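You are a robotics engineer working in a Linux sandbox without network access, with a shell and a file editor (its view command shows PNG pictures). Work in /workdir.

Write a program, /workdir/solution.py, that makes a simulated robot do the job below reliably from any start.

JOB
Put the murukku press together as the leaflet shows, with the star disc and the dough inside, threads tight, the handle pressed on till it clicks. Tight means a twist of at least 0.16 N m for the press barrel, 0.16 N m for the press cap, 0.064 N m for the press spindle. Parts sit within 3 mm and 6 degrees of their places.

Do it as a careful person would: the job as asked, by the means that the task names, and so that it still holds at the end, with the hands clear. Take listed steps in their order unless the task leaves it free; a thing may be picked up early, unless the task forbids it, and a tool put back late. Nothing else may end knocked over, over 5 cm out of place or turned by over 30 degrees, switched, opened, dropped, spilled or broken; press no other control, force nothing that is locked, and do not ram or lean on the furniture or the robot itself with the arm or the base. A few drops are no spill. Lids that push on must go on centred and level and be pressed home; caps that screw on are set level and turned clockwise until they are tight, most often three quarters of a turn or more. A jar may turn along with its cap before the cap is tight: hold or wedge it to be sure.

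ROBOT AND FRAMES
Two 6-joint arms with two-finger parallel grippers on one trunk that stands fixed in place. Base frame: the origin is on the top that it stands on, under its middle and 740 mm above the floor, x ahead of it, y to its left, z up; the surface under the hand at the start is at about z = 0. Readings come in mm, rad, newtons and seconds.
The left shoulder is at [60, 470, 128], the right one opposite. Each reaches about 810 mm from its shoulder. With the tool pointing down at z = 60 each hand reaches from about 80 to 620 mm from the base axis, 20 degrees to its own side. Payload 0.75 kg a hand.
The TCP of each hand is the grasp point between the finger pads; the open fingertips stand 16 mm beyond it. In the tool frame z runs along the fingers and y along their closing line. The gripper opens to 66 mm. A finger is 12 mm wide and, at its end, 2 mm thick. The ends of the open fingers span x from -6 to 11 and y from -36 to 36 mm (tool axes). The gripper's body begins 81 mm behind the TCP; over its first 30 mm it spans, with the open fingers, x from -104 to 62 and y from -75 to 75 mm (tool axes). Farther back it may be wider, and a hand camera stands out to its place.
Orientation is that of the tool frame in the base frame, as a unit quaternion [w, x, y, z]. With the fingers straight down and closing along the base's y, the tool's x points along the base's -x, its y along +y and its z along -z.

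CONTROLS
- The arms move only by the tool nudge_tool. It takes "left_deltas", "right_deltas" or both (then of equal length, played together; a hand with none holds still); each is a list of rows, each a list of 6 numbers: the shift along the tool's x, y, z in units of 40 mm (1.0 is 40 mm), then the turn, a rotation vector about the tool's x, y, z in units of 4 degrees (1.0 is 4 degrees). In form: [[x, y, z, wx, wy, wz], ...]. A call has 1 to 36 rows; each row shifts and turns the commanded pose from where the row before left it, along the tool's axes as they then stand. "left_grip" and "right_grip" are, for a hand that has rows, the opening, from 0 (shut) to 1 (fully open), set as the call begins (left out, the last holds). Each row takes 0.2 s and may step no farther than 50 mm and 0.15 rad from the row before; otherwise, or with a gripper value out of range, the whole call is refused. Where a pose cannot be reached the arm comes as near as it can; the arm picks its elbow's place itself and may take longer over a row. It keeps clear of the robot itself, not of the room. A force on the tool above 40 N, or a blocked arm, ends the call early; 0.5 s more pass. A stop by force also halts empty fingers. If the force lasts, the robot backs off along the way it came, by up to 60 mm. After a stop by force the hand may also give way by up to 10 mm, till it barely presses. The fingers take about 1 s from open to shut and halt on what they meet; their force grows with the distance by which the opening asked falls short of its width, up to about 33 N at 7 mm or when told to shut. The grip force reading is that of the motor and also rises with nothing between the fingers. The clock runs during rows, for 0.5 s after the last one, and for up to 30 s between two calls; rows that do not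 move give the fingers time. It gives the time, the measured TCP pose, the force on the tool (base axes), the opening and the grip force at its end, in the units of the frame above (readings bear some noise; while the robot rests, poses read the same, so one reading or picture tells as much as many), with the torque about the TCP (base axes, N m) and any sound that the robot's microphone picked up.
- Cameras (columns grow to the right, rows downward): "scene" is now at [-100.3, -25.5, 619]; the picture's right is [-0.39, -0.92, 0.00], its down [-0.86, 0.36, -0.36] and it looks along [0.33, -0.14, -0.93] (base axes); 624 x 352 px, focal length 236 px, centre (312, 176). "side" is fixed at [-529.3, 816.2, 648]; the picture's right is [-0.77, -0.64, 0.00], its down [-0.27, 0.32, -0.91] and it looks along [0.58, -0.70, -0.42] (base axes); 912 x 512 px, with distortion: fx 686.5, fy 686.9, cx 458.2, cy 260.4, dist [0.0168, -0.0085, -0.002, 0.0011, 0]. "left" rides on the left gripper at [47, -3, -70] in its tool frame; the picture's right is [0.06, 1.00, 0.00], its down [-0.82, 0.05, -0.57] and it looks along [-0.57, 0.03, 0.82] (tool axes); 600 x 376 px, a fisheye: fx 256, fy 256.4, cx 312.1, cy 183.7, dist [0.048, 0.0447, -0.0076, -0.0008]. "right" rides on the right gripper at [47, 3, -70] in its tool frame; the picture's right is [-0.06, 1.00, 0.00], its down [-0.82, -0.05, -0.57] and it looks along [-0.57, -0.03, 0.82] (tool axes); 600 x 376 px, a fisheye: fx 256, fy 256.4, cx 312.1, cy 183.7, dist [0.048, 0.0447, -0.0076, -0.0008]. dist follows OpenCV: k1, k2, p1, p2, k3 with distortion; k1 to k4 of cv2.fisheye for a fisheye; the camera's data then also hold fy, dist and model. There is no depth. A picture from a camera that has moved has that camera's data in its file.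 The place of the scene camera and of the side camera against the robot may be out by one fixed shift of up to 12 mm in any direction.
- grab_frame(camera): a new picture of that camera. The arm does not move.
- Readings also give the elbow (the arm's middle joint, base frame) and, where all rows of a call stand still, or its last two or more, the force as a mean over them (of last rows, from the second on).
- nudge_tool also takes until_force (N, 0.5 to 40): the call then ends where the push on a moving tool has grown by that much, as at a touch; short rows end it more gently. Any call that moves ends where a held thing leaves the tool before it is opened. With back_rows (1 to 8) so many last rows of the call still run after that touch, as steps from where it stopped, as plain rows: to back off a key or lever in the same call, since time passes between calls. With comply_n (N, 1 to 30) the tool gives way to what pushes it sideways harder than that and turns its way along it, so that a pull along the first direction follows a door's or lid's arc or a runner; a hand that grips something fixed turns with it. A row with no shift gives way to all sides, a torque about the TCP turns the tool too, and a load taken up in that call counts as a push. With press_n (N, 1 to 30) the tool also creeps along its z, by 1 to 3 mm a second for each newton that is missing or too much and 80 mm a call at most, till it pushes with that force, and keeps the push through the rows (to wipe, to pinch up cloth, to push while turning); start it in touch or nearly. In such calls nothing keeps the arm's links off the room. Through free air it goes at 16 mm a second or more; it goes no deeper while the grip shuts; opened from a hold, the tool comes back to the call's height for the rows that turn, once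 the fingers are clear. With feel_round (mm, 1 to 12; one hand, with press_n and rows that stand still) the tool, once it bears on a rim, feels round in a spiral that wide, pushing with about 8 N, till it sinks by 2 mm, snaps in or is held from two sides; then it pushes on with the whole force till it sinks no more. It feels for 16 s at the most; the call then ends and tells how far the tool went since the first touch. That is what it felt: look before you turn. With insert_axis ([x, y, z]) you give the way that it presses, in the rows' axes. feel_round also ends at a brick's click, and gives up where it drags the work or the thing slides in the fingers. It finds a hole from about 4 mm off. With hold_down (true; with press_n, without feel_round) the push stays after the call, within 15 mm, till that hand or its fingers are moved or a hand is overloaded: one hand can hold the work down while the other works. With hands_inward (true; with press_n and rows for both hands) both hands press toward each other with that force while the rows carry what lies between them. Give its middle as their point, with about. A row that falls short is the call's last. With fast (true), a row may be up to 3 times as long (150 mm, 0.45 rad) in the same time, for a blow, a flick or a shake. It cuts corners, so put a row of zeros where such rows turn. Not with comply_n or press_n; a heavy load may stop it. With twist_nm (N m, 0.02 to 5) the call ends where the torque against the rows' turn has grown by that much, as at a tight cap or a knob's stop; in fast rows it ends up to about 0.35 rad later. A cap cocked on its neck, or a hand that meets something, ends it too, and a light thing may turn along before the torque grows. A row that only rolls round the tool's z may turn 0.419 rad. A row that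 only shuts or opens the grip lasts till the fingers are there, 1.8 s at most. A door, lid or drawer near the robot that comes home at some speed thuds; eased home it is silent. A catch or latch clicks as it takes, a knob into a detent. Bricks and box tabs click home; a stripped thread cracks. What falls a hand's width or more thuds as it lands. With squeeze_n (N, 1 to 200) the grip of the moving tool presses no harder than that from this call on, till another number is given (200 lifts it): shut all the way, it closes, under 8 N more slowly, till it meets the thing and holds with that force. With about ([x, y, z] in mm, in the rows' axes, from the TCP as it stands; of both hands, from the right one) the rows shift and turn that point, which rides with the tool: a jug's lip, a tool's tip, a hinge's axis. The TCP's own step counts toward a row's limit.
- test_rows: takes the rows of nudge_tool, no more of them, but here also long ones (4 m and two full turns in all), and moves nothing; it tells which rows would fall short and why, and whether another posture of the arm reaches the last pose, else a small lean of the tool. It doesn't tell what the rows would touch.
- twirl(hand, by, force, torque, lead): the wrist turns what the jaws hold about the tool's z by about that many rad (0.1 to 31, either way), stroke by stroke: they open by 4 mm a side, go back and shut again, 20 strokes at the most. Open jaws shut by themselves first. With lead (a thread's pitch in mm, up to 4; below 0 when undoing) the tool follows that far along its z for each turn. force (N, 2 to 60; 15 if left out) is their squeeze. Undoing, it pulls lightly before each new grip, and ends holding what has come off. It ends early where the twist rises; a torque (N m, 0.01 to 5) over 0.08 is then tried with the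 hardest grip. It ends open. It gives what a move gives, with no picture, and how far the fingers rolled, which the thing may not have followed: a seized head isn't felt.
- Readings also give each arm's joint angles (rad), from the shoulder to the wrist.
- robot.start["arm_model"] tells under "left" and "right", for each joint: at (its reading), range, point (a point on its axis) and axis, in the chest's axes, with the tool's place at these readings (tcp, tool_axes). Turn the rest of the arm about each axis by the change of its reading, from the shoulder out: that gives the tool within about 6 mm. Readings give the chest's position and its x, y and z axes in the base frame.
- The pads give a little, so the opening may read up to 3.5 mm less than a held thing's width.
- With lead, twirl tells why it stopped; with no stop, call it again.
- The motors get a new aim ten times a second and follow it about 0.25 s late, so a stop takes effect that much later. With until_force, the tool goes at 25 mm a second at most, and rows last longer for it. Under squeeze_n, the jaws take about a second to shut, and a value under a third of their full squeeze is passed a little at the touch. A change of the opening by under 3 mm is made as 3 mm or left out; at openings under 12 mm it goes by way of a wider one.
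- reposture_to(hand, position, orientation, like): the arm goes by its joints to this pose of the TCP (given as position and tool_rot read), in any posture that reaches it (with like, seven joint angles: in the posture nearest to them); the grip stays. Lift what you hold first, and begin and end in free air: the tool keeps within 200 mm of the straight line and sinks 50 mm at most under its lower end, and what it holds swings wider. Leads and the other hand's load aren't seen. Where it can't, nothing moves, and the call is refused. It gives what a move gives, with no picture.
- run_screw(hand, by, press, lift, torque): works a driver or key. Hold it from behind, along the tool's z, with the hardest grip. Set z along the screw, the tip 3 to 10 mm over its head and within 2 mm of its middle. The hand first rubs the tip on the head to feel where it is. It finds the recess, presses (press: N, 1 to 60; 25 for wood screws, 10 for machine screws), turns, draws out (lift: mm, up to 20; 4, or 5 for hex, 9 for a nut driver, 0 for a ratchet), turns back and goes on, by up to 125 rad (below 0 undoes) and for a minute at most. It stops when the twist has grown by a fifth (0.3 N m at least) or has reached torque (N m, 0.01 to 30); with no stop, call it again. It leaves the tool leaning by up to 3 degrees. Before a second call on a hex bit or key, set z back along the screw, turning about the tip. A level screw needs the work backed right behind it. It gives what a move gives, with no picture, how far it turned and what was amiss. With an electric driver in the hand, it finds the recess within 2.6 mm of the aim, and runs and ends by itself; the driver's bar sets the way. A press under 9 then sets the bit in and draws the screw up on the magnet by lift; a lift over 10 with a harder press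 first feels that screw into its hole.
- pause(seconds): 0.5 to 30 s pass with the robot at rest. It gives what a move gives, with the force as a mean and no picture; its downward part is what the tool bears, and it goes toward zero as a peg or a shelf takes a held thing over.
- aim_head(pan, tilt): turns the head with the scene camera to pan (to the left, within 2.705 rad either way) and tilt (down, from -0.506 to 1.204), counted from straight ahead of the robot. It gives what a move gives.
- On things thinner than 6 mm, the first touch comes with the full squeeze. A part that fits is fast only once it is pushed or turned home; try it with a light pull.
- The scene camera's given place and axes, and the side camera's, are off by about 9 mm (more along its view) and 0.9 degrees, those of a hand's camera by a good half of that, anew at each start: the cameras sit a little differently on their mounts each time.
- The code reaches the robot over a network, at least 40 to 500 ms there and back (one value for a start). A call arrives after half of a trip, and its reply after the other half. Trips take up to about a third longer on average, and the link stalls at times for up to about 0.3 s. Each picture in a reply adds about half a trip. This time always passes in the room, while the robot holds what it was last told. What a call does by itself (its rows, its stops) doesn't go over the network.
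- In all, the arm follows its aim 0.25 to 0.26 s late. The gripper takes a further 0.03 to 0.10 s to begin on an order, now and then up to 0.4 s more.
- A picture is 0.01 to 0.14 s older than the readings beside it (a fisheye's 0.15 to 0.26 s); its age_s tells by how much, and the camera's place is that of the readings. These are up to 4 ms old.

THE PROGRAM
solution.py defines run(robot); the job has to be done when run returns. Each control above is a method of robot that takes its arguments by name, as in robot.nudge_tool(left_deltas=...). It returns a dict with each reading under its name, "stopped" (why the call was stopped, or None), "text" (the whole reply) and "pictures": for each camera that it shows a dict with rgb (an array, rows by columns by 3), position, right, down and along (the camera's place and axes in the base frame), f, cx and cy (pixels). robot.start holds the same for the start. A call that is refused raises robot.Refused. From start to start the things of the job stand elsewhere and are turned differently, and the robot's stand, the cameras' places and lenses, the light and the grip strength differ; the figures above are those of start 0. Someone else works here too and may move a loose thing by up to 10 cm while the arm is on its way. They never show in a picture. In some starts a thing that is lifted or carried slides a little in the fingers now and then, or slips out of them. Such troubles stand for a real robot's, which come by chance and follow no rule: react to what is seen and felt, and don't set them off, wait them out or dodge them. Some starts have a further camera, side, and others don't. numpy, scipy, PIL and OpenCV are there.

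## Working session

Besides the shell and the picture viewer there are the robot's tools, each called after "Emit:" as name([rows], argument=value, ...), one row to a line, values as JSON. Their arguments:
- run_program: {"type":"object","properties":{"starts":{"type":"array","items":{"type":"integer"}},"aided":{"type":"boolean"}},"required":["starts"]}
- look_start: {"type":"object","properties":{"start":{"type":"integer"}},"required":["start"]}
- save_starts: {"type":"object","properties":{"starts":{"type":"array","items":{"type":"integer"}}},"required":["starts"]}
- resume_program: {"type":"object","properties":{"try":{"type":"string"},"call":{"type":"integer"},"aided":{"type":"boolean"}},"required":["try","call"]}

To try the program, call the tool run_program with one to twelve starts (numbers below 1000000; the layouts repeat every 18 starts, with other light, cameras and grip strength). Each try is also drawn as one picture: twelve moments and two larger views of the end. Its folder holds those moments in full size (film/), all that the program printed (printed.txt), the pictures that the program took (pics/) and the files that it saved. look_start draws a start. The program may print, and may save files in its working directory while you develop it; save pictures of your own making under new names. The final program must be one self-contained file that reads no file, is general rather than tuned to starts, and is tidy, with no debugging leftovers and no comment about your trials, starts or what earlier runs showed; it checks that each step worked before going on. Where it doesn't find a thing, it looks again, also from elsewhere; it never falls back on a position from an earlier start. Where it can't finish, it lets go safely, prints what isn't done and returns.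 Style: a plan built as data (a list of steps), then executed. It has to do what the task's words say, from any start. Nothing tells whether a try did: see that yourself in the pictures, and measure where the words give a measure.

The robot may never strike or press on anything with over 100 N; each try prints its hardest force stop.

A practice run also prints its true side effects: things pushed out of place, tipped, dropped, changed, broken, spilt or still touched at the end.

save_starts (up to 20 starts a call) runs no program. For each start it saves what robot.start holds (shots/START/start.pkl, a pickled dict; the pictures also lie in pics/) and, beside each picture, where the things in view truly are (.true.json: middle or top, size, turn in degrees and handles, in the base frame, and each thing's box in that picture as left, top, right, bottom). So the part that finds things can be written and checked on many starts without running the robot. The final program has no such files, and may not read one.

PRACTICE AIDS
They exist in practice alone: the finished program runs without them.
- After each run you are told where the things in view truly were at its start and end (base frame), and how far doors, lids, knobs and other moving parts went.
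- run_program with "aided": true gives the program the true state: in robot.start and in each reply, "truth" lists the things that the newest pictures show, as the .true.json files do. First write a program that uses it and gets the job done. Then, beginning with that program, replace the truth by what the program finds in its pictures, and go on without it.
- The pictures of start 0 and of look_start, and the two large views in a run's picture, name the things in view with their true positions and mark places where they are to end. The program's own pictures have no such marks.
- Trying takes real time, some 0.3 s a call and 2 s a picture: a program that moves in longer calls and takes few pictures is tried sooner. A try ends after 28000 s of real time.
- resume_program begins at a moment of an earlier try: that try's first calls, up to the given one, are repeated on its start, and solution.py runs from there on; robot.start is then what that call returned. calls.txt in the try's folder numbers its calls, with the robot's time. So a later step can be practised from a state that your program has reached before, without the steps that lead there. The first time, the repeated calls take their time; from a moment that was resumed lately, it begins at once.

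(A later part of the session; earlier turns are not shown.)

```bash
cd /workdir && sed -n 361,700p src/70_job.py; cat dev/hook.py dev/lib.py
```

```text
    def views_into_press(self, thing):
        """Look down on a part in the press from one side, then from another; yields what each view confirms."""
        part = PARTS[thing.name]
        arm = min(self.arms.values(), key=lambda arm: norm(arm.hand.pose.p - thing.top - 60 * EZ))
        height = max(part.entry + 45, part.home + thing.shape.height + 22)
        first = arm.hand.pose.yaw
        for yaws in (first + np.array([0, -0.5, 0.5]), first + np.array([2, -2, 1.3, -1.3])):
            back = Pose() if thing.name == "disc" else BACK
            poses = [hand_at(self.ring.pose @ (height * EZ), yaw) @ back for yaw in yaws]
            arm.travel(arm.choose({pose: [pose] for pose in poses}, roll=arm.links.read[5]))
            yield self.look(arm.side, self.ring)

    def star_offset(self):
        """How far off the ring's axis the newest picture shows the star, were the disc lying flat."""
        points = lattice(*[spaced(-14, 14, 0.5)] * 2, [PARTS["disc"].home + 3])
        points = points[norm(points[:, :2]) < 14]
        pixels = self.picture.project(self.world.camera(self.picture).pose.local(self.ring.pose @ points))
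        hole = self.picture.sample(self.picture.material("yellow|brass|bright"), pixels) < 0.5
        return norm(points[hole, :2].mean(0)) if 0.04 < hole.mean() < 0.35 else np.inf

    def inspect(self, thing):
        """Make sure that a part that has been let go sits in its place."""
        def at_home():
            place = self.in_press(thing)
            return abs(place.p[2] - PARTS[thing.name].home) < (7 if thing.name in ("dough", "piston") else 3)

        views = self.views_into_press(thing)
        if thing.name == "disc":
            sits = all(self.star_offset() < 2 for _ in views)
        else:
            sits = any(thing in seen and at_home() for seen in views)
        if not sits:
            raise Failed(f"the {thing.name} does not sit in its place")

    def put_in(self, name):
        """Lower a loose part into the press as far as the fingers allow, and let it go."""
        part, thing = PARTS[name], self.world[name]
        if thing.parent is not self.ring:
            arm = self.fetch(thing)
            goal = self.bring(arm, thing)
            height = part.rest
            if not square(thing.own):
                fingers = thing.own.local(hand_shape(0).surface)
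                height = self.world[part.support].shape.height + PARTS[part.support].home + 2
                height -= fingers[norm(fingers[:, :2]) < 40, 2].min()
            if part.inside < part.entry:
                arm.slide(goal(part.entry - 10), 4, free=False)
                self.check_depth(arm, thing)
            arm.slide(goal(height), 6, free=False)
            arm.press(0)
            self.let_go(arm)
            self.expect_in_press(thing, part.home, 2.5)
            thing.enclosed = name == "disc"
            arm.slide(arm.hand.pose.raised(max(part.entry - height, 0) + 25))
        self.inspect(thing)
        thing.enclosed = True

    def set_on(self, name):
        """Set a part level on its thread or peg. A hand that can turn it keeps hold of it."""
        part, thing = PARTS[name], self.world[name]
        if thing not in self.turned:
            arm = self.fetch(thing)
            goal = self.bring(arm, thing)
            self.world.heard = ""
            arm.slide(goal(part.rest), 4, free=False)
            arm.press(4)
            arm.press(4)
            self.check_depth(arm, thing)
            self.turned[thing] = 0.0
            if not self.can_turn(arm):
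                self.leave(arm)

    def leave(self, arm):
        """Let go of a part that sits on its thread or peg, and rise clear of it."""
        arm.press(0)
        thing = arm.hand.held
        part, slanting = PARTS[thing.name], not square(thing.own)
        self.let_go(arm, None if slanting else 66)
        share = min(self.turned[thing] / (2 * np.pi * part.turns), 1) if part.turns else 1
        self.expect_in_press(thing, part.rest + share * (part.home - part.rest), 0.3)
        pose = arm.hand.pose
        arm.slide(pose @ Pose((0, 0, -50)) if slanting else pose.raised(thing.shape.height + 20 - part.grasp), 8)

    # Screwing

    def wedge_pose(self, place, least=2):
        """Where, in the ring's axes, the shut left fingers best keep a wing from turning clockwise."""
        arm, rated = self.left, {}
        obstacles = self.world.standing(self.press + [self.world["barrel"]])
        for pose, gap in WEDGES:
            points = np.vstack([withdrawn(place @ pose, back) @ hand_shape(0).surface for back in (0, 40)])
            room = min(shape.gap(at.local(points)) for shape, at in obstacles)
            angles = arm.posture_for(place @ pose) if room > least else None
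            if angles is not None and arm.posture_for(withdrawn(place @ pose, 40)) is not None:
                rated[pose] = min(room / 2, gap) - 20 * max(0.6 - angles[4], 0)
        return max(rated, key=rated.get, default=None)

    def wedge(self):
        """Have the left fingers stand before a wing of the ring."""
        arm, ring = self.left, self.ring
        off = norm((ring.pose @ self.wedged).p - arm.hand.pose.p) if self.wedged else np.inf
        if off > 15:
            self.unwedge()
            pose = self.wedge_pose(ring.pose)
            if pose is None:
                raise Failed("no room to hold the ring's wing")
            arm.grip(0, 10)
            arm.travel(withdrawn(ring.pose @ pose, 40))
            ring.unsettle(2, 5)
            self.watch(arm, ring)
            self.wedged = pose
            arm.reach(withdrawn(ring.pose @ pose, 15), 1.5, height=2)
            self.watch(arm, ring)
        if off > 5:
            arm.reach(ring.pose @ self.wedged, 1.5, pace=6)

    def unwedge(self):
        if self.wedged:
            self.wedged, pose = None, self.left.hand.pose
            aside = 8 * unit(np.cross(pose.p - self.ring.pose.p, EZ))
            self.left.slide(withdrawn(pose, 40).shifted(aside), free=False)

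    def grip_in_press(self, thing, roll):
        """Take a centred grip from above on a part in the press, at about a given roll of the wrist."""
        arm, grasp = self.right, PARTS[thing.name].grasp

        def along(yaw):
            return yaw + wrap(thing.pose.yaw - yaw, np.pi) * bool(thing.shape.period)

        if arm.hand.width < 64:
            arm.grip(66)
        angles = arm.posture_over(thing.top + 20 * EZ, roll)
        if angles is not None:
            yaw = arm.pose_at(angles).yaw
            angles[5] -= (along(yaw) - yaw) * arm.clockwise
        arm.travel(angles)
        self.watch(arm, thing)
        yaw = along(arm.hand.pose.yaw)
        arm.settle(hand_at(thing.top + 20 * EZ, yaw), 1.5, height=3)
        arm.reach(hand_at(thing.pose @ (grasp * EZ), yaw), 1.3, pace=6)
        self.take_hold(arm, thing)

    def stroke(self, thing):
        """Turn the held part as far as the wrist goes. Tells if the full twist was met."""
        arm, part = self.right, PARTS[thing.name]
        needed, resisted = 2 * np.pi * part.turns, False
        while (room := WOUND - arm.links.read[5] * arm.clockwise) > 0.1:
            # This also slackens the wrist, for the twist is counted from the start of each turn.
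            arm.press(4)
            start, loose = arm.links.read[5], needed - 0.45 - self.turned[thing]
            slow = resisted or loose < 0.15
            angle = min(room, 1.25 if slow else loose)
            stopped = arm.turn(angle, 0.035 if slow else 0.15, (part.rest - part.home) * angle / needed,
                               twist_nm=part.twist if slow else part.twist / 2)
            self.turned[thing] += (arm.links.read[5] - start) * arm.clockwise
            if stopped and "torque" not in stopped:
                raise Failed("the right hand met something")
            if stopped and slow:
                return True
            resisted = bool(stopped)
        return False

    def tighten(self, name):
        """Turn a part down its thread, stroke by stroke, while the left hand holds the ring."""
        arm, part, thing = self.right, PARTS[name], self.world[name]
        needed = 2 * np.pi * part.turns
        self.set_on(name)
        while self.turned[thing] < needed + 2.5 * np.pi:
            if self.wedged:
                self.look("left")
            self.wedge()
            if arm.hand.held is None:
                self.grip_in_press(thing, -WOUND * arm.clockwise)
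            tight = self.stroke(thing)
            if tight and self.turned[thing] < needed - 0.7:
                break
            self.leave(arm)
            if tight:
                return
        self.take_off(thing)
        raise Failed(f"the {name} did not take its thread")

    def take_off(self, thing):
        """Undo a part that jams or spins idly, and lift it off its thread."""
        arm, part = self.right, PARTS[thing.name]
        left = min(self.turned[thing], 2 * np.pi * part.turns) + 0.5
        while left > 0.1:
            if arm.hand.held:
                self.leave(arm)
            self.grip_in_press(thing, WOUND * arm.clockwise)
            angle = min(left, 2 * WOUND)
            arm.turn(-angle, 0.15, (part.home - part.rest) * angle / (2 * np.pi * part.turns))
            left -= angle
            self.turned[thing] = max(left - 0.5, 0)
        del self.turned[thing]
        arm.slide(arm.hand.pose.raised(part.entry - part.rest + 12), 4, free=False)

    # The handle

    def push(self, forces):
        """Bear down harder and harder. Tells if something was heard to snap home."""
        for force in forces:
            if "snap" not in self.world.heard:
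                self.right.press(force)
        return "snap" in self.world.heard

    def press_home(self, name):
        """Press the handle on, in line with the ring's wings, till it clicks."""
        arm, thing = self.right, self.world[name]
        self.set_on(name)
        if "snap" not in self.world.heard:
            self.wedge()
            if arm.hand.held is None:
                self.grip_in_press(thing, 0)
            for _ in range(3):
                self.look("left")
                skew = wrap(self.in_press(thing).yaw, np.pi)
                if abs(skew) > 2 * DEG and "snap" not in self.world.heard:
                    arm.turn(skew, max(abs(skew) / 8, 0.02))
                    self.look("right")
                else:
                    break
            self.push((7, 10, 13))
        if arm.hand.held:
            self.leave(arm)
        if "snap" not in self.world.heard:
            # The bar would slide through the grip, so the shut fingertips do the rest.
            def goal(rise, yaw):
                return hand_at(thing.top + (16 + rise) * EZ, thing.pose.yaw + yaw) @ PAD.inv()

            yaw = arm.choose({yaw: [goal(12, yaw)] for yaw in (np.pi / 2, -np.pi / 2)}, self.press, 0)
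            arm.slide(Pose(goal(12, yaw).p, arm.hand.pose.R))
            arm.travel(goal(12, yaw))
            self.watch(arm, thing)
            arm.grip(0)
            arm.reach(goal(4, yaw), pace=5)
            arm.slide(goal(-1, yaw), 3, free=False)
            snapped = self.push((5, 10, 15, 19, 23, 27, 31, 35))
            arm.press(0)
            arm.slide(arm.hand.pose.raised(15), 6)
            arm.grip(66)
            if not snapped:
                raise Failed(f"the {name} did not click")
        thing.loosen(spread(0.5, 1.5, 1, 3))
        self.inspect(thing)

    # Ending, and getting over trouble

    def withdraw(self):
        for arm in (self.right, self.left):
            self.park(arm)

    def note_drop(self, arm):
        """A part that slipped out over its place may be in it; otherwise it has to be found."""
        thing = arm.hand.release()
        part, pose = PARTS[thing.name], thing.pose
        if part.support and norm(self.in_press(thing).p[:2]) < 5:
            self.expect_in_press(thing, part.rest if part.turns else part.home, 1.5)
            if part.turns or thing.name == "handle":
                self.turned.setdefault(thing, 0.0)
        else:
            place = upright((*pose.p[:2], self.world.ground(pose.p[None])[0]), pose.yaw)
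            thing.put(place, spread(6, 6, 3, 6 * bool(thing.shape.period)))
            thing.as_found = thing.missed = thing.fallen = True
        arm.grip(66)

    def recover(self):
        """Get both hands into free air, and see how things stand."""
        for arm in self.arms.values():
            if arm.hand.lost_hold:
                self.note_drop(arm)
            elif arm.hand.held in self.turned:
                self.leave(arm)
        self.unwedge()
        for arm in self.arms.values():
            self.back_off(arm)
        self.look("scene")

    def give_up(self):
        """Put back whatever is still held, and take the hands away."""
        for arm in self.arms.values():
            with contextlib.suppress(Failed, self.robot.Refused):
                if arm.hand.held:
                    self.put_down(arm, self.origins[arm.hand.held])
                self.park(arm)


# ---------------------------------------------------------------------------------------------
# The plan
# ---------------------------------------------------------------------------------------------

PLAN = [
    ("find the parts", Job.survey),
    ("stand the ring where both hands reach it", Job.make_room),
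    ("lay the star disc into the ring", Job.put_in, "disc"),
    ("set the barrel into the ring", Job.set_on, "barrel"),
    ("tighten the barrel", Job.tighten, "barrel"),
    ("put the dough into the barrel", Job.put_in, "dough"),
    ("put the piston onto the dough", Job.put_in, "piston"),
    ("set the cap onto the barrel", Job.set_on, "cap"),
    ("tighten the cap", Job.tighten, "cap"),
    ("set the spindle into the cap", Job.set_on, "spindle"),
    ("tighten the spindle", Job.tighten, "spindle"),
    ("set the handle onto the spindle", Job.set_on, "handle"),
    ("press the handle on till it clicks", Job.press_home, "handle"),
    ("take the hands away", Job.withdraw),
]
ATTEMPTS = 6


def carry_out(job, title, skill, *arguments):
    """Do one step of the plan, trying again after trouble. Tells if it was done."""
    for _ in range(ATTEMPTS):
        try:
            skill(job, *arguments)
            return True
        except (Failed, job.robot.Refused) as trouble:
            print(f"{title}: {trouble}")
            with contextlib.suppress(Failed, job.robot.Refused):
                job.recover()
    return False


def run(robot):
    job = Job(robot)
    for number, step in enumerate(PLAN):
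        if not carry_out(job, *step):
            job.give_up()
            print("Not done:", "; ".join(title for title, *_ in PLAN[number:]))
            return
    print("The press is assembled.")
import io as _io, os as _os, pickle as _pk, time as _time, traceback as _tb, builtins as _bi
_TN={'press foot ring':'ring','star disc':'disc','roll of dough':'dough','press piston':'piston','press barrel':'barrel','press cap':'cap','press spindle':'spindle','press handle':'handle','steel saucer':'saucer','spindle holder':'spindle holder','disc holder':'disc holder'}
np.set_printoptions(precision=1,suppress=True,linewidth=200)
class _P(_pk.Pickler):
    def persistent_id(s,o):
        if isinstance(o,type) and globals().get(o.__name__) is o: return ('c',o.__name__)
        if isinstance(o,Squashed): return ('q',float(o.scale[1]))
        if isinstance(o,Shape) and o in TOPPLED.values(): return ('t',next(k for k,v in TOPPLED.items() if v is o))
        if isinstance(o,Shape): return ('s',next((k for k,v in SHAPES.items() if v is o),None))
        if isinstance(o,Sight): return ('s',None)
        if isinstance(o,Recorder): return ('r',0)
class _U(_pk.Unpickler):
    def persistent_load(s,i): return globals()[i[1]] if i[0]=='c' else SHAPES.get(i[1]) if i[0]=='s' else Squashed(SHAPES['dough'],i[1]) if i[0]=='q' else TOPPLED[i[1]] if i[0]=='t' else s.robot
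def dump(o,f):
    with open(f,'wb') as h: _P(h).dump(o)
def load(f,robot=None):
    u=_U(open(f,'rb')); u.robot=robot; return u.load()
class Recorder:
    def __init__(s,robot): s.real=robot; s.start=robot.start; s.Refused=robot.Refused; s.n=0; s.t=0; s.truth={}; s.log=open('calls.log','w'); s.note(robot.start); s.calls=[]
    def note(s,r):
        T=r.get('truth') or []
        for t in (T['things'] if isinstance(T,dict) else T):
            if t['name'] in _TN: s.truth[_TN[t['name']]]=(s.n,t)
    def __getattr__(s,name):
        def f(**k):
            try: r=getattr(s.real,name)(**k)
            except s.Refused as e: s.log.write(f'REFUSED {name} {e}\n'); raise
            s.n+=1; s.note(r); a={kk:(len(v) if 'deltas' in kk else np.round(v,2).tolist() if isinstance(v,(list,float)) else v) for kk,v in k.items()}
            h=k.get('hand') or ('left' if 'left_deltas' in k else 'right'); s.t=r.get('time_s') or s.t
            keep={kk:v for kk,v in r.items() if kk not in('pictures','text','truth')}; s.calls.append((s.n,name,k,keep))
            known=('time_s','chest','head pan','left_','right_','left joints','right joints')
            extra=' | '.join(l for l in r['text'].split('\n') if l and not l.startswith(known)) if name!='grab_frame' else ''
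            if name!='grab_frame':
                s.log.write(f"{s.n} {name[:5]} {str(a).replace('_deltas','').replace(chr(39),'')} t={r.get('time_s')} "+' '.join(f"{kk[0]}={r.get(h+'_'+kk)}".replace(', ',',') for kk in ('position','force','torque','width','gripper_force') if h+'_'+kk in r)+f" {extra}\n"); s.log.flush()
            return r
        return f
REC=None
_SIGHTS={}; _MATCH={}
_ee=Sight.edge_evidence
def _ee2(self,reach): _SIGHTS[self.thing.name]=self; return _ee(self,reach)
Sight.edge_evidence=_ee2
_se=Sight.search
def _se2(self,c):
    r=_se(self,c); _MATCH.setdefault(self.thing.name,[]).append((r[1],self.coverage)); return r
Sight.search=_se2
def _short(n): return n[:4]+'H'*('holder' in n)
_update=World.update
def _logged_update(self,picture,sought=()):
    if REC is None: return _update(self,picture,sought)
    _os.makedirs('looks',exist_ok=True); name=f'looks/{REC.n:03d}_{picture.camera}'
    maps,picture.maps=picture.maps,{}
    t,c=picture.tones,picture.colour; picture.tones=picture.colour=None
    dump((self,picture,[t.name for t in sought]),name+'.pkl'); picture.maps,picture.tones,picture.colour=maps,t,c
    _SIGHTS.clear(); _MATCH.clear(); was={t:t.own for t in self.known()}
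    cam=self.camera(picture); before=cam.pose; found=_update(self,picture,sought); d=before.step_to(cam.pose)
    im=cv2.resize((255*(picture.rgb[...,::-1]/255.)**.8).astype(np.uint8),None,fx=2,fy=2,interpolation=cv2.INTER_CUBIC)
    o=[]
    for t in found:
        s=_SIGHTS[t.name]
        for u in picture.project((cam.pose.inv()@t.pose)@s.X): cv2.circle(im,tuple(int(v) for v in np.round(u*2+.5)),1,(0,255,0),-1)
        n,T=REC.truth.get(t.name,(-1,None)); e=''
        if n==REC.n and 'holder' not in t.name and t.name!='saucer': e='['+','.join(f'{v:.1f}' for v in t.pose@(T['size'][2]/2*EZ)-T['centre'])+']'
        mv=was[t].step_to(t.own); big=norm(mv[:3])>4 or norm(mv[3:])>3*DEG
        o.append(f"{_short(t.name)}:{s.fitting:.2f}{e}"+(f"MOVED{mv[:3].round().astype(int).tolist()}{(mv[3:]/DEG).round().astype(int).tolist()}".replace(' ','') if big else ''))
    cv2.imwrite(name+'.jpg',im)
    miss=[f"{_short(n)}(m{m[-1][0]:.2f},c{m[-1][1]:.1f}{',f%.2f'%_SIGHTS[n].fitting if n in _SIGHTS else ''}){'!'*self[n].missed}" for n,m in _MATCH.items() if n in self.things and self[n] not in found]
    REC.log.write(f"   LOOK {name[6:]} d={norm(d[:3]):.1f}/{norm(d[3:])/DEG:.1f} {' '.join(o)}{' MISS '+' '.join(miss) if miss else ''}\n"); REC.log.flush()
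    return found
World.update=_logged_update
def note(*a):
    REC.log.write(f'>>> @{REC.n} '+' '.join(map(str,a))+'\n'); REC.log.flush()
def say(*a):
    _bi.print(f'@{REC.n}',*[x if 'Traceback' in str(x) or 'File' in str(x) else str(x)[:90] for x in a]); note(*a)
print=say
def ty(*names): return ' '.join(f"{n[:4]}@{REC.truth[n][0]} {[int(v) for v in REC.truth[n][1]['centre'][:2]]} yaw{REC.truth[n][1]['yaw']:.0f} z{REC.truth[n][1]['foot_top_z'][0]:.0f} t{REC.truth[n][1]['tilt']}" for n in names if n in REC.truth)
def _traced(name):
    f=getattr(Job,name)
    def g(self,*a,**k):
        r=f(self,*a,**k); W=self.world
        t=next((W[x] if isinstance(x,str) else x for x in a if isinstance(x,(str,Thing))),None)
        e=f"{t.name} est{self.in_press(t).p} t{t.pose.tilt/DEG:.1f} y{self.in_press(t).yaw/DEG:.0f} turned={self.turned.get(t,0):.2f}" if t else ''
        note(name,e,'|',ty(*dict.fromkeys([t.name if t else 'ring','ring']))); return r
    setattr(Job,name,g)
for _n in ('make_room','fetch','bring','inspect','set_on','grip_in_press','stroke','tighten','press_home','take_off'):
    _traced(_n)
_so=Job.star_offset
def _so2(self):
    r=_so(self); note('star',round(r,2)); return r
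Job.star_offset=_so2
_carry_out=carry_out
def carry_out(job,title,*a):
    job.picture=None; dump((job,[s[0] for s in PLAN].index(title)),f'state_{REC.n}.pkl'); note('STEP',title,f't={REC.t} cpu={_time.process_time():.0f}')
    return _carry_out(job,title,*a)
_run=run
RESUME=None
def run(robot):
    global REC
    REC=robot=Recorder(robot)
    try:
        if RESUME:
            job,first=load(RESUME,robot); REC.n=int(RESUME.split('_')[-1][:-4])
            for step in PLAN[first:]:
                if not carry_out(job,*step): job.give_up(); say('GAVE UP'); break
        else: _run(robot)
        note('END',f't={REC.t} cpu={_time.process_time():.0f}')
    except Exception:
        say(_tb.format_exc()[-700:])
    finally:
        _pk.dump(REC.calls,open('calls.pkl','wb'))
import glob,sys,pickle,json,time
for _f in sorted(glob.glob('/workdir/src/*.py')): exec(compile(open(_f).read(),_f,'exec'))
np.set_printoptions(precision=2,suppress=True,linewidth=170)
TN={'press foot ring':'ring','star disc':'disc','roll of dough':'dough','press piston':'piston','press barrel':'barrel','press cap':'cap','press spindle':'spindle','press handle':'handle','steel saucer':'saucer','spindle holder':'spindle holder','disc holder':'disc holder','murukku press leaflet':'leaflet'}
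def truth(T):
    o={}
    for t in T:
        if t['name'] in TN:
            n=TN[t['name']]; p=np.array([*t['centre'][:2],t['foot_top_z'][0]]); y=t['yaw']*DEG
            if n=='leaflet': y+=np.pi/2; p=p-82*heading(y)
            o[n]=upright(p,y)
    return o
def start_truth(st):
    return truth([t for f in glob.glob(f'/workdir/shots/{st}/pics/*.true.json') for t in json.load(open(f))['things']])
def draw(W,pic,sights=None,scale=2,patches=False):
    im=cv2.resize((255*(pic.rgb[...,::-1]/255.)**.75).astype(np.uint8),None,fx=scale,fy=scale,interpolation=cv2.INTER_CUBIC)
    for s in (W.sights if sights is None else sights):
        v=s.camera.pose.inv()@s.thing.pose
        for u in pic.project(v@s.X): cv2.circle(im,tuple(np.round((u+.5)*scale-.5).astype(int)),1,(0,255,0),-1)
        if patches:
            for k,(m,p) in enumerate(s.patches):
                for u in pic.project(v@p): cv2.circle(im,tuple(np.round((u+.5)*scale-.5).astype(int)),1,[(0,0,255),(255,0,255),(255,255,0),(0,255,255)][k%4],-1)
    return im
_h=open('/workdir/dev/hook.py').read(); exec(_h[:_h.index('REC=None')])
def look(run,n):
    """world before the fit, the picture, and the truth of that call"""
    d=sorted(glob.glob(f'/workdir/runs/{run}*'))[0]; W,pic,things=load(glob.glob(f'{d}/looks/{int(n):03d}_*.pkl')[0])
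    p=Picture.__new__(Picture); p.__dict__.update(pic.__dict__)
    im=p.rgb.astype(np.float32); r,g,b=np.moveaxis(cv2.GaussianBlur(im,(0,0),0.7),2,0)
    p.tones=np.dstack([(r+g+b)/3,r-b,g-(r+b)/2]); p.colour=np.dstack([np.log((r+4)/(g+4)),np.log((b+4)/(g+4)),np.log(g+4)])-p.table_colour
    return W,p
def looks(run):
    d=sorted(glob.glob(f'/workdir/runs/{run}*'))[0]; return sorted((int(f.split('/')[-1].split('_')[0]),f.split('_')[-1][:-4]) for f in glob.glob(d+'/looks/*.pkl'))
def polar(W,pic,pose,z,r0,r1,ppm=20):
    """plane z of a thing, unwrapped; the angle begins at the side away from the camera"""
    cam=W.camera(pic).pose; e=pose.local(cam.p); a=np.arctan2(e[1],e[0])+np.pi+np.linspace(0,2*np.pi,720)
    r=np.arange(r0,r1,1/ppm)[:,None]; X=np.stack([r*np.cos(a),r*np.sin(a),0*r*a+z],-1)
    im=pic.sample(pic.rgb[...,::-1].copy(),pic.project(cam.local(pose@X)),cv2.INTER_CUBIC).copy()
    for k in range(int(np.ceil(r0)),int(r1)+1):
        y=int((k-r0)*ppm); im[y:y+1,::12]=(0,255,0); cv2.putText(im,str(k),(2,y+4),0,.35,(0,255,255),1)
    return im
Thing.fallen=False
class _Robot:
    start=None
def job_at(run,n):
    W,p=look(run,n); j=Job.__new__(Job); j.world=W; j.robot=_Robot(); j.arms={s:Arm(j.robot,W,s) for s in SIDE}
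    j.left,j.right,j.ring=j.arms['left'],j.arms['right'],W['ring']; j.wedged=None; j.turned={}; j.origins={}; j.picture=p
    return j
```

```bash
cd /workdir && ./build.py dev/hook.py && tail -3 solution.py && cat dev/d1.py dev/drops.py dev/show.sh dev/sub.py dev/t_grasp.py
```

```text
        say(_tb.format_exc()[-700:])
    finally:
        _pk.dump(REC.calls,open('calls.pkl','wb'))
def run(robot):
    """drop every part once, while it is carried toward the ring, and picture where it lands"""
    global REC
    REC=robot=Recorder(robot); job=Job(robot); W=job.world; out=[]
    rng=np.random.default_rng(int(abs(robot.start['left_position'][0])*10))
    job.survey(); World.take_stock=lambda s,p:None
    for name in ('handle','spindle','piston','cap','dough','barrel','disc','ring'):
        t=W[name]
        try:
            arm=job.fetch(t); p=arm.hand.pose; part=PARTS[name]
            to=np.r_[job.ring.pose.p[:2] if name!='ring' else p.p[:2]+40,part.entry+22+part.grasp+(60 if name=='ring' else 0)]
            share=rng.uniform(0.05,0.55); mid=p.p+(to-p.p)*share; d=unit(to-p.p)
            if share>0.12: arm.travel(Pose(mid,p.R))
            q=arm.links.read; goal=arm.angles_for(Pose(mid+d*rng.uniform(5,40),p.R)); arm.hand.release(); h=t.pose.p[2]
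            arm.send([arm.command+(goal-q)*s for s in (.3,.6,1,1)],**{arm.side+'_grip':1.0})
            last=t.pose.p; t.base=None; t.parent=W.belief
            arm.slide(arm.hand.pose.raised(30),free=False); job.park(arm); job.look('scene'); n0=REC.n; n,T=REC.truth[name]; c=np.array(T['centre']); ns=[n0]
            try:
                for z in (150,90):
                    poses=[hand_at((c[0],c[1],z+c[2]*(z<100)),y) for y in YAWS]; arm.travel(arm.choose({p:[p] for p in poses})); job.look(arm.side); ns.append(REC.n)
            except Failed as e: pass
            n,T=REC.truth[name]; c=np.array(T['centre'])
            _bi.print(name,f"h{h:.0f} went {norm(c[:2]-last[:2]):.0f} z{c[2]:.0f} t{T['tilt']} {ns}",'' if n>=n0 else 'UNSEEN'); out.append((name,ns,T,last))
            arm.slide(arm.hand.pose.raised(50),free=False)
        except (Failed,robot.Refused) as e:
            say(name,e)
            with contextlib.suppress(Failed,robot.Refused): job.recover()
    _pk.dump(out,open('drops.pkl','wb'))
exec(open('/workdir/dev/lib.py').read())
DROPS=[(d.split('/')[-2],*r) for d in sorted(glob.glob('/workdir/runs/*/drops.pkl')) for r in pickle.load(open(d,'rb'))]
def crop(W,p,c,mm=75,size=220):
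    X=W.camera(p).pose.local(np.array(c,float)); u=p.project(X); r=mm*p.focal[0]/norm(X); s=size/2/r
    M=np.array([[s,0,size/2-s*u[0]],[0,s,size/2-s*u[1]]]); return cv2.warpAffine(p.rgb[...,::-1].copy(),M,(size,size),flags=cv2.INTER_CUBIC),M
def grid(ims,cols,f='/workdir/v/a.png'):
    ims=ims+[ims[0]*0]*(-len(ims)%cols); cv2.imwrite(f,np.vstack([np.hstack(ims[k:k+cols]) for k in range(0,len(ims),cols)]))
if __name__=='__main__':
    ims=[]
    for run,name,ns,T,last in DROPS:
        if name in sys.argv[1].split(',') and T['tilt']>3:
            for n in ns[:int(sys.argv[2])]:
                W,p=look(run,n); im,_=crop(W,p,T['centre']); cv2.putText(im,f"{run[9:]} {n} t{T['tilt']}",(3,12),0,.45,(0,255,255),1); ims.append(im)
    grid(ims,6)
#!/bin/bash
# show.sh run from to [width]
awk -v a=$2 -v b=$3 '{n=-1; if($1 ~ /^[0-9]+$/) n=$1+0; else if($1=="LOOK"){split($2,x,"_"); n=x[1]+0} else if($1==">>>") n=substr($2,2)+0; if(n>=a&&n<=b) print}' $(ls -d /workdir/runs/$1* | head -1)/calls.log | sed -E 's/ (discH|spinH|sauc):[0-9.]+//g; s/ t=\[[^]]*\]//; s/nudge //; s/squeeze_n/sq/; s/^   LOOK /  L/' | cut -c1-${4:-230}
def sub(f,*pairs):
    s=open('/workdir/'+f).read()
    for a,b in pairs:
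        assert a in s,(f,a)
        s=s.replace(a,b)
    open('/workdir/'+f,'w').write(s)
def cut(f,a,b,new):
    s=open('/workdir/'+f).read(); i=s.index(a); j=s.index(b,i) if b else len(s)
    open('/workdir/'+f,'w').write(s[:i]+new+s[j:])
exec(open('/workdir/dev/t_wedge.py').read().split('def swept')[0])
def fake(job):
    for arm in job.arms.values():
        def drive(path,free=True,arm=arm): arm.links.read=path[-1]
        def grip(w,sq=200,arm=arm): arm.hand.width=max(w,0); return w
        arm.drive=drive; arm.grip=grip
    return job
if __name__=='__main__':
  for st in map(int,sys.argv[1:]):
    job=fake(world(st)); W=job.world; t0=time.time(); o=[]
    for a in job.arms.values(): job.park(a)
    for n in PARTS:
        t=W[n]; op=min(PARTS[n].width+26,66)
        try:
            arm,goal=job.choose_grasp(t,op); g=t.pose.inv()@goal(0); arm.grip(op)
            s=f"{n[:4]}:{arm.side[0]}{180-g.tilt/DEG:.0f}"
            if goal(0).p[2] < 80 and arm.has_room(goal(150 - goal(0).p[2]), 15): arm.travel(goal(150 - goal(0).p[2]))
            else: s+='-'*int(goal(0).p[2]<80)
            arm.travel(goal(45)); arm.slide(goal(0)); s+=f"/{arm.gaps(arm.links.read,W.obstacles(arm.hand,[t]))[1:].min():.0f}"
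            arm.slide(goal(0).raised(PARTS[n].lift+15)); o.append(s)
        except Failed as e: o.append(f'{n} FAIL {e}')
    print(st,' '.join(o),f'{time.time()-t0:.0f}s')
```

Emit:
run_program(starts=[11,12,14,15,16,17], aided=true)

```text
start 11: the program ran to its end; ended at 999 s after 487 calls; force stops 0; side effects: none; picture: runs/028_start11/film.png
truly, at the start (base frame, mm): press foot ring middle [158.0, -60.0, 12.0], turned -87.0 degrees; star disc middle [30.0, 230.0, 28.0], turned -91.0 degrees; roll of dough middle [281.0, 225.0, 40.0], turned -61.0 degrees; press piston middle [16.0, -155.0, 16.0], turned -115.0 degrees; press barrel middle [209.0, 74.0, 53.0], turned -66.0 degrees; press cap middle [-8.0, -297.0, 13.0], turned -78.0 degrees; press spindle middle [206.0, -201.0, 63.0], turned -103.0 degrees; press handle middle [179.0, -313.0, 28.0], turned -103.0 degrees; murukku press leaflet middle [427.0, -145.0, 133.0], turned -87.0 degrees; steel saucer middle [281.0, 225.0, 6.0], turned -61.0 degrees; spindle holder middle [189.0, -274.0, 19.0], turned -103.0 degrees; ribbon disc middle [29.0, 147.0, 28.0], turned -91.0 degrees; disc holder middle [30.0, 230.0, 13.0], turned -91.0 degrees; fine-hole disc middle [32.0, 313.0, 28.0], turned -91.0 degrees
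truly, at the end (base frame, mm): press foot ring middle [112.0, -41.0, 12.0], turned -110.0 degrees; star disc middle [112.0, -42.0, 6.0], turned -78.0 degrees; roll of dough middle [113.0, -44.0, 42.0], turned -125.0 degrees; press piston middle [111.0, -42.0, 93.0], turned -142.0 degrees; press barrel middle [112.0, -41.0, 60.0], turned -96.0 degrees; press cap middle [112.0, -41.0, 115.0], turned 43.0 degrees; press spindle middle [112.0, -41.0, 160.0], turned 85.0 degrees; press handle middle [112.0, -41.0, 214.0], turned -110.0 degrees; spindle holder middle [187.0, -275.0, 19.0], turned -103.0 degrees; fine-hole disc middle [32.0, 313.0, 28.0], turned -91.0 degrees; disc holder middle [30.0, 230.0, 13.0], turned -91.0 degrees; steel saucer middle [281.0, 225.0, 6.0], turned -61.0 degrees; ribbon disc middle [29.0, 147.0, 28.0], turned -91.0 degrees; murukku press leaflet middle [427.0, -145.0, 133.0], turned -87.0 degrees
@18 stand the ring where both hands reach it: the ring is not where it was
@25 stand the ring where both hands reach it: the right arm does not reach so far
@31 stand the ring where both hands reach it: the right arm does not reach so far
@487 The press is assembled.

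start 12: the program ran to its end; ended at 1108 s after 449 calls; force stops 0; side effects: none; picture: runs/028_start12/film.png
truly, at the start (base frame, mm): press foot ring middle [128.0, -19.0, 12.0], turned -54.0 degrees; star disc middle [7.0, 208.0, 28.0], turned -94.0 degrees; roll of dough middle [167.0, 305.0, 40.0], turned -91.0 degrees; press piston middle [-74.0, -104.0, 16.0], turned -104.0 degrees; press barrel middle [206.0, 176.0, 53.0], turned -78.0 degrees; press cap middle [-2.0, -304.0, 13.0], turned -120.0 degrees; press spindle middle [199.0, -159.0, 63.0], turned -119.0 degrees; press handle middle [143.0, -259.0, 28.0], turned -119.0 degrees; murukku press leaflet middle [416.0, -52.0, 133.0], turned -102.0 degrees; spindle holder middle [163.0, -224.0, 19.0], turned -119.0 degrees; steel saucer middle [167.0, 305.0, 6.0], turned -91.0 degrees; ribbon disc middle [2.0, 125.0, 28.0], turned -94.0 degrees; disc holder middle [7.0, 208.0, 13.0], turned -94.0 degrees; fine-hole disc middle [12.0, 291.0, 28.0], turned -94.0 degrees
truly, at the end (base frame, mm): press foot ring middle [116.0, -15.0, 12.0], turned -86.0 degrees; star disc middle [116.0, -16.0, 6.0], turned -78.0 degrees; roll of dough middle [113.0, -14.0, 42.0], turned -142.0 degrees; press piston middle [116.0, -16.0, 93.0], turned 124.0 degrees; press barrel middle [116.0, -15.0, 60.0], turned -118.0 degrees; press cap middle [116.0, -15.0, 115.0], turned 2.0 degrees; press spindle middle [116.0, -15.0, 160.0], turned 58.0 degrees; press handle middle [116.0, -15.0, 214.0], turned -86.0 degrees; steel saucer middle [167.0, 305.0, 6.0], turned -91.0 degrees; spindle holder middle [162.0, -225.0, 19.0], turned -119.0 degrees; fine-hole disc middle [12.0, 291.0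, 28.0], turned -94.0 degrees; disc holder middle [7.0, 208.0, 13.0], turned -94.0 degrees; ribbon disc middle [2.0, 125.0, 28.0], turned -94.0 degrees; murukku press leaflet middle [416.0, -52.0, 133.0], turned -102.0 degrees
@154 put the dough into the barrel: the dough slipped out of the left hand
@449 The press is assembled.

start 14: the program ran to its end; ended at 998 s after 469 calls; force stops 0; side effects: none; picture: runs/028_start14/film.png
truly, at the start (base frame, mm): press foot ring middle [143.0, 78.0, 12.0], turned -75.0 degrees; star disc middle [29.0, 229.0, 28.0], turned -87.0 degrees; roll of dough middle [231.0, 350.0, 40.0], turned -105.0 degrees; press piston middle [20.0, -100.0, 16.0], turned -65.0 degrees; press barrel middle [222.0, 223.0, 53.0], turned -67.0 degrees; press cap middle [31.0, -232.0, 13.0], turned -127.0 degrees; press spindle middle [145.0, -99.0, 63.0], turned -94.0 degrees; press handle middle [136.0, -214.0, 28.0], turned -94.0 degrees; steel saucer middle [231.0, 350.0, 6.0], turned -105.0 degrees; fine-hole disc middle [25.0, 312.0, 28.0], turned -87.0 degrees; murukku press leaflet middle [426.0, -81.0, 133.0], turned -107.0 degrees; disc holder middle [29.0, 229.0, 13.0], turned -87.0 degrees; spindle holder middle [139.0, -174.0, 19.0], turned -94.0 degrees
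truly, at the end (base frame, mm): press foot ring middle [116.0, 4.0, 12.0], turned -101.0 degrees; star disc middle [115.0, 5.0, 6.0], turned -70.0 degrees; roll of dough middle [116.0, 6.0, 42.0], turned -165.0 degrees; press piston middle [117.0, 5.0, 93.0], turned -77.0 degrees; press barrel middle [116.0, 4.0, 60.0], turned -120.0 degrees; press cap middle [116.0, 4.0, 115.0], turned -15.0 degrees; press spindle middle [116.0, 4.0, 160.0], turned 69.0 degrees; press handle middle [116.0, 4.0, 214.0], turned -101.0 degrees; spindle holder middle [139.0, -177.0, 19.0], turned -94.0 degrees; fine-hole disc middle [25.0, 312.0, 28.0], turned -87.0 degrees; steel saucer middle [231.0, 350.0, 6.0], turned -105.0 degrees; disc holder middle [29.0, 229.0, 13.0], turned -87.0 degrees; ribbon disc middle [34.0, 146.0, 28.0], turned -87.0 degrees; murukku press leaflet middle [426.0, -81.0, 133.0], turned -107.0 degrees
@469 The press is assembled.

start 15: the program ran to its end; ended at 518 s after 267 calls; force stops 0; side effects: none; picture: runs/028_start15/film.png
truly, at the start (base frame, mm): press foot ring middle [127.0, 33.0, 12.0], turned -99.0 degrees; star disc middle [-8.0, 238.0, 28.0], turned -80.0 degrees; roll of dough middle [225.0, 325.0, 40.0], turned -71.0 degrees; press piston middle [-32.0, -91.0, 16.0], turned -109.0 degrees; press barrel middle [224.0, 168.0, 53.0], turned -78.0 degrees; press cap middle [116.0, -144.0, 13.0], turned -94.0 degrees; press spindle middle [244.0, -10.0, 63.0], turned -83.0 degrees; press handle middle [257.0, -124.0, 28.0], turned -83.0 degrees; steel saucer middle [225.0, 325.0, 6.0], turned -71.0 degrees; murukku press leaflet middle [435.0, 108.0, 133.0], turned -88.0 degrees; fine-hole disc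 middle [-21.0, 320.0, 28.0], turned -80.0 degrees
truly, at the end (base frame, mm): press foot ring middle [123.0, 5.0, 12.0], turned -109.0 degrees; star disc middle [123.0, 4.0, 6.0], turned -31.0 degrees; roll of dough middle [124.0, 5.0, 42.0], turned -103.0 degrees; press piston middle [-32.0, -93.0, 16.0], turned -138.0 degrees; press barrel middle [123.0, 5.0, 60.0], turned -96.0 degrees; press cap middle [116.0, -144.0, 13.0], turned -94.0 degrees; press spindle middle [244.0, -10.0, 63.0], turned -83.0 degrees; press handle middle [257.0, -124.0, 28.0], turned -83.0 degrees; steel saucer middle [225.0, 325.0, 6.0], turned -71.0 degrees; fine-hole disc middle [-21.0, 320.0, 28.0], turned -80.0 degrees; ribbon disc middle [6.0, 156.0, 28.0], turned -80.0 degrees; disc holder middle [-8.0, 238.0, 13.0], turned -80.0 degrees; spindle holder middle [253.0, -84.0, 19.0], turned -83.0 degrees; murukku press leaflet middle [435.0, 108.0, 133.0], turned -88.0 degrees
@223 put the piston onto the dough: the barrel cannot be made out
@231 put the piston onto the dough: the barrel cannot be made out
@236 put the piston onto the dough: the barrel cannot be made out
@242 put the piston onto the dough: the barrel cannot be made out
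@248 put the piston onto the dough: the barrel cannot be made out
@254 put the piston onto the dough: the barrel cannot be made out
@267 Not done: put the piston onto the dough; set the cap onto the barrel; tighten the cap; set the spind

start 16: the program ran to its end; ended at 1083 s after 481 calls; force stops 0; side effects: none; picture: runs/028_start16/film.png
truly, at the start (base frame, mm): press foot ring middle [172.0, -61.0, 12.0], turned -102.0 degrees; star disc middle [9.0, 209.0, 28.0], turned -75.0 degrees; roll of dough middle [255.0, 292.0, 40.0], turned -87.0 degrees; press piston middle [-10.0, -133.0, 16.0], turned -77.0 degrees; press barrel middle [216.0, 133.0, 53.0], turned -58.0 degrees; press cap middle [123.0, -190.0, 13.0], turned -71.0 degrees; press spindle middle [228.0, -214.0, 63.0], turned -74.0 degrees; press handle middle [259.0, -325.0, 28.0], turned -74.0 degrees; murukku press leaflet middle [437.0, 4.0, 133.0], turned -90.0 degrees; steel saucer middle [255.0, 292.0, 6.0], turned -87.0 degrees; spindle holder middle [248.0, -286.0, 19.0], turned -74.0 degrees; ribbon disc middle [31.0, 129.0, 28.0], turned -75.0 degrees; disc holder middle [9.0, 209.0, 13.0], turned -75.0 degrees; fine-hole disc middle [-13.0, 289.0, 28.0], turned -75.0 degrees
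truly, at the end (base frame, mm): press foot ring middle [164.0, -26.0, 12.0], turned -121.0 degrees; star disc middle [165.0, -26.0, 6.0], turned -63.0 degrees; roll of dough middle [167.0, -27.0, 42.0], turned -95.0 degrees; press piston middle [164.0, -27.0, 93.0], turned -69.0 degrees; press barrel middle [164.0, -26.0, 60.0], turned -85.0 degrees; press cap middle [164.0, -26.0, 115.0], turned 162.0 degrees; press spindle middle [164.0, -26.0, 160.0], turned 105.0 degrees; press handle middle [164.0, -26.0, 214.0], turned -121.0 degrees; spindle holder middle [248.0, -287.0, 19.0], turned -74.0 degrees; steel saucer middle [255.0, 292.0, 6.0], turned -87.0 degrees; fine-hole disc middle [-13.0, 289.0, 28.0], turned -75.0 degrees; disc holder middle [9.0, 209.0, 13.0], turned -75.0 degrees; ribbon disc middle [31.0, 129.0, 28.0], turned -75.0 degrees; murukku press leaflet middle [437.0, 4.0, 133.0], turned -90.0 degrees
@247 set the cap onto the barrel: the cap slipped out of the right hand
@481 The press is assembled.

start 17: the program ran to its end; ended at 1083 s after 460 calls; force stops 0; side effects: none; picture: runs/028_start17/film.png
truly, at the start (base frame, mm): press foot ring middle [160.0, 57.0, 12.0], turned -97.0 degrees; star disc middle [6.0, 237.0, 28.0], turned -88.0 degrees; roll of dough middle [217.0, 403.0, 40.0], turned -70.0 degrees; press piston middle [127.0, -53.0, 16.0], turned -84.0 degrees; press barrel middle [161.0, 212.0, 53.0], turned -73.0 degrees; press cap middle [43.0, -238.0, 13.0], turned -64.0 degrees; press spindle middle [238.0, -164.0, 63.0], turned -109.0 degrees; press handle middle [200.0, -273.0, 28.0], turned -109.0 degrees; steel saucer middle [217.0, 403.0, 6.0], turned -70.0 degrees; spindle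 holder middle [213.0, -235.0, 19.0], turned -109.0 degrees; murukku press leaflet middle [456.0, 140.0, 133.0], turned -103.0 degrees
truly, at the end (base frame, mm): press foot ring middle [178.0, -1.0, 12.0], turned -137.0 degrees; star disc middle [178.0, -2.0, 6.0], turned -101.0 degrees; roll of dough middle [179.0, -4.0, 42.0], turned -138.0 degrees; press piston middle [178.0, -2.0, 93.0], turned -65.0 degrees; press barrel middle [178.0, -1.0, 60.0], turned -124.0 degrees; press cap middle [178.0, -1.0, 115.0], turned 68.0 degrees; press spindle middle [178.0, -1.0, 160.0], turned 48.0 degrees; press handle middle [178.0, -1.0, 214.0], turned 41.0 degrees; spindle holder middle [212.0, -236.0, 19.0], turned -109.0 degrees; fine-hole disc middle [3.0, 320.0, 28.0], turned -88.0 degrees; steel saucer middle [217.0, 403.0, 6.0], turned -70.0 degrees; disc holder middle [6.0, 237.0, 13.0], turned -88.0 degrees; ribbon disc middle [8.0, 154.0, 28.0], turned -88.0 degrees; murukku press leaflet middle [472.0, 136.0, 133.0], turned -100.0 degrees
@460 The press is assembled.
```

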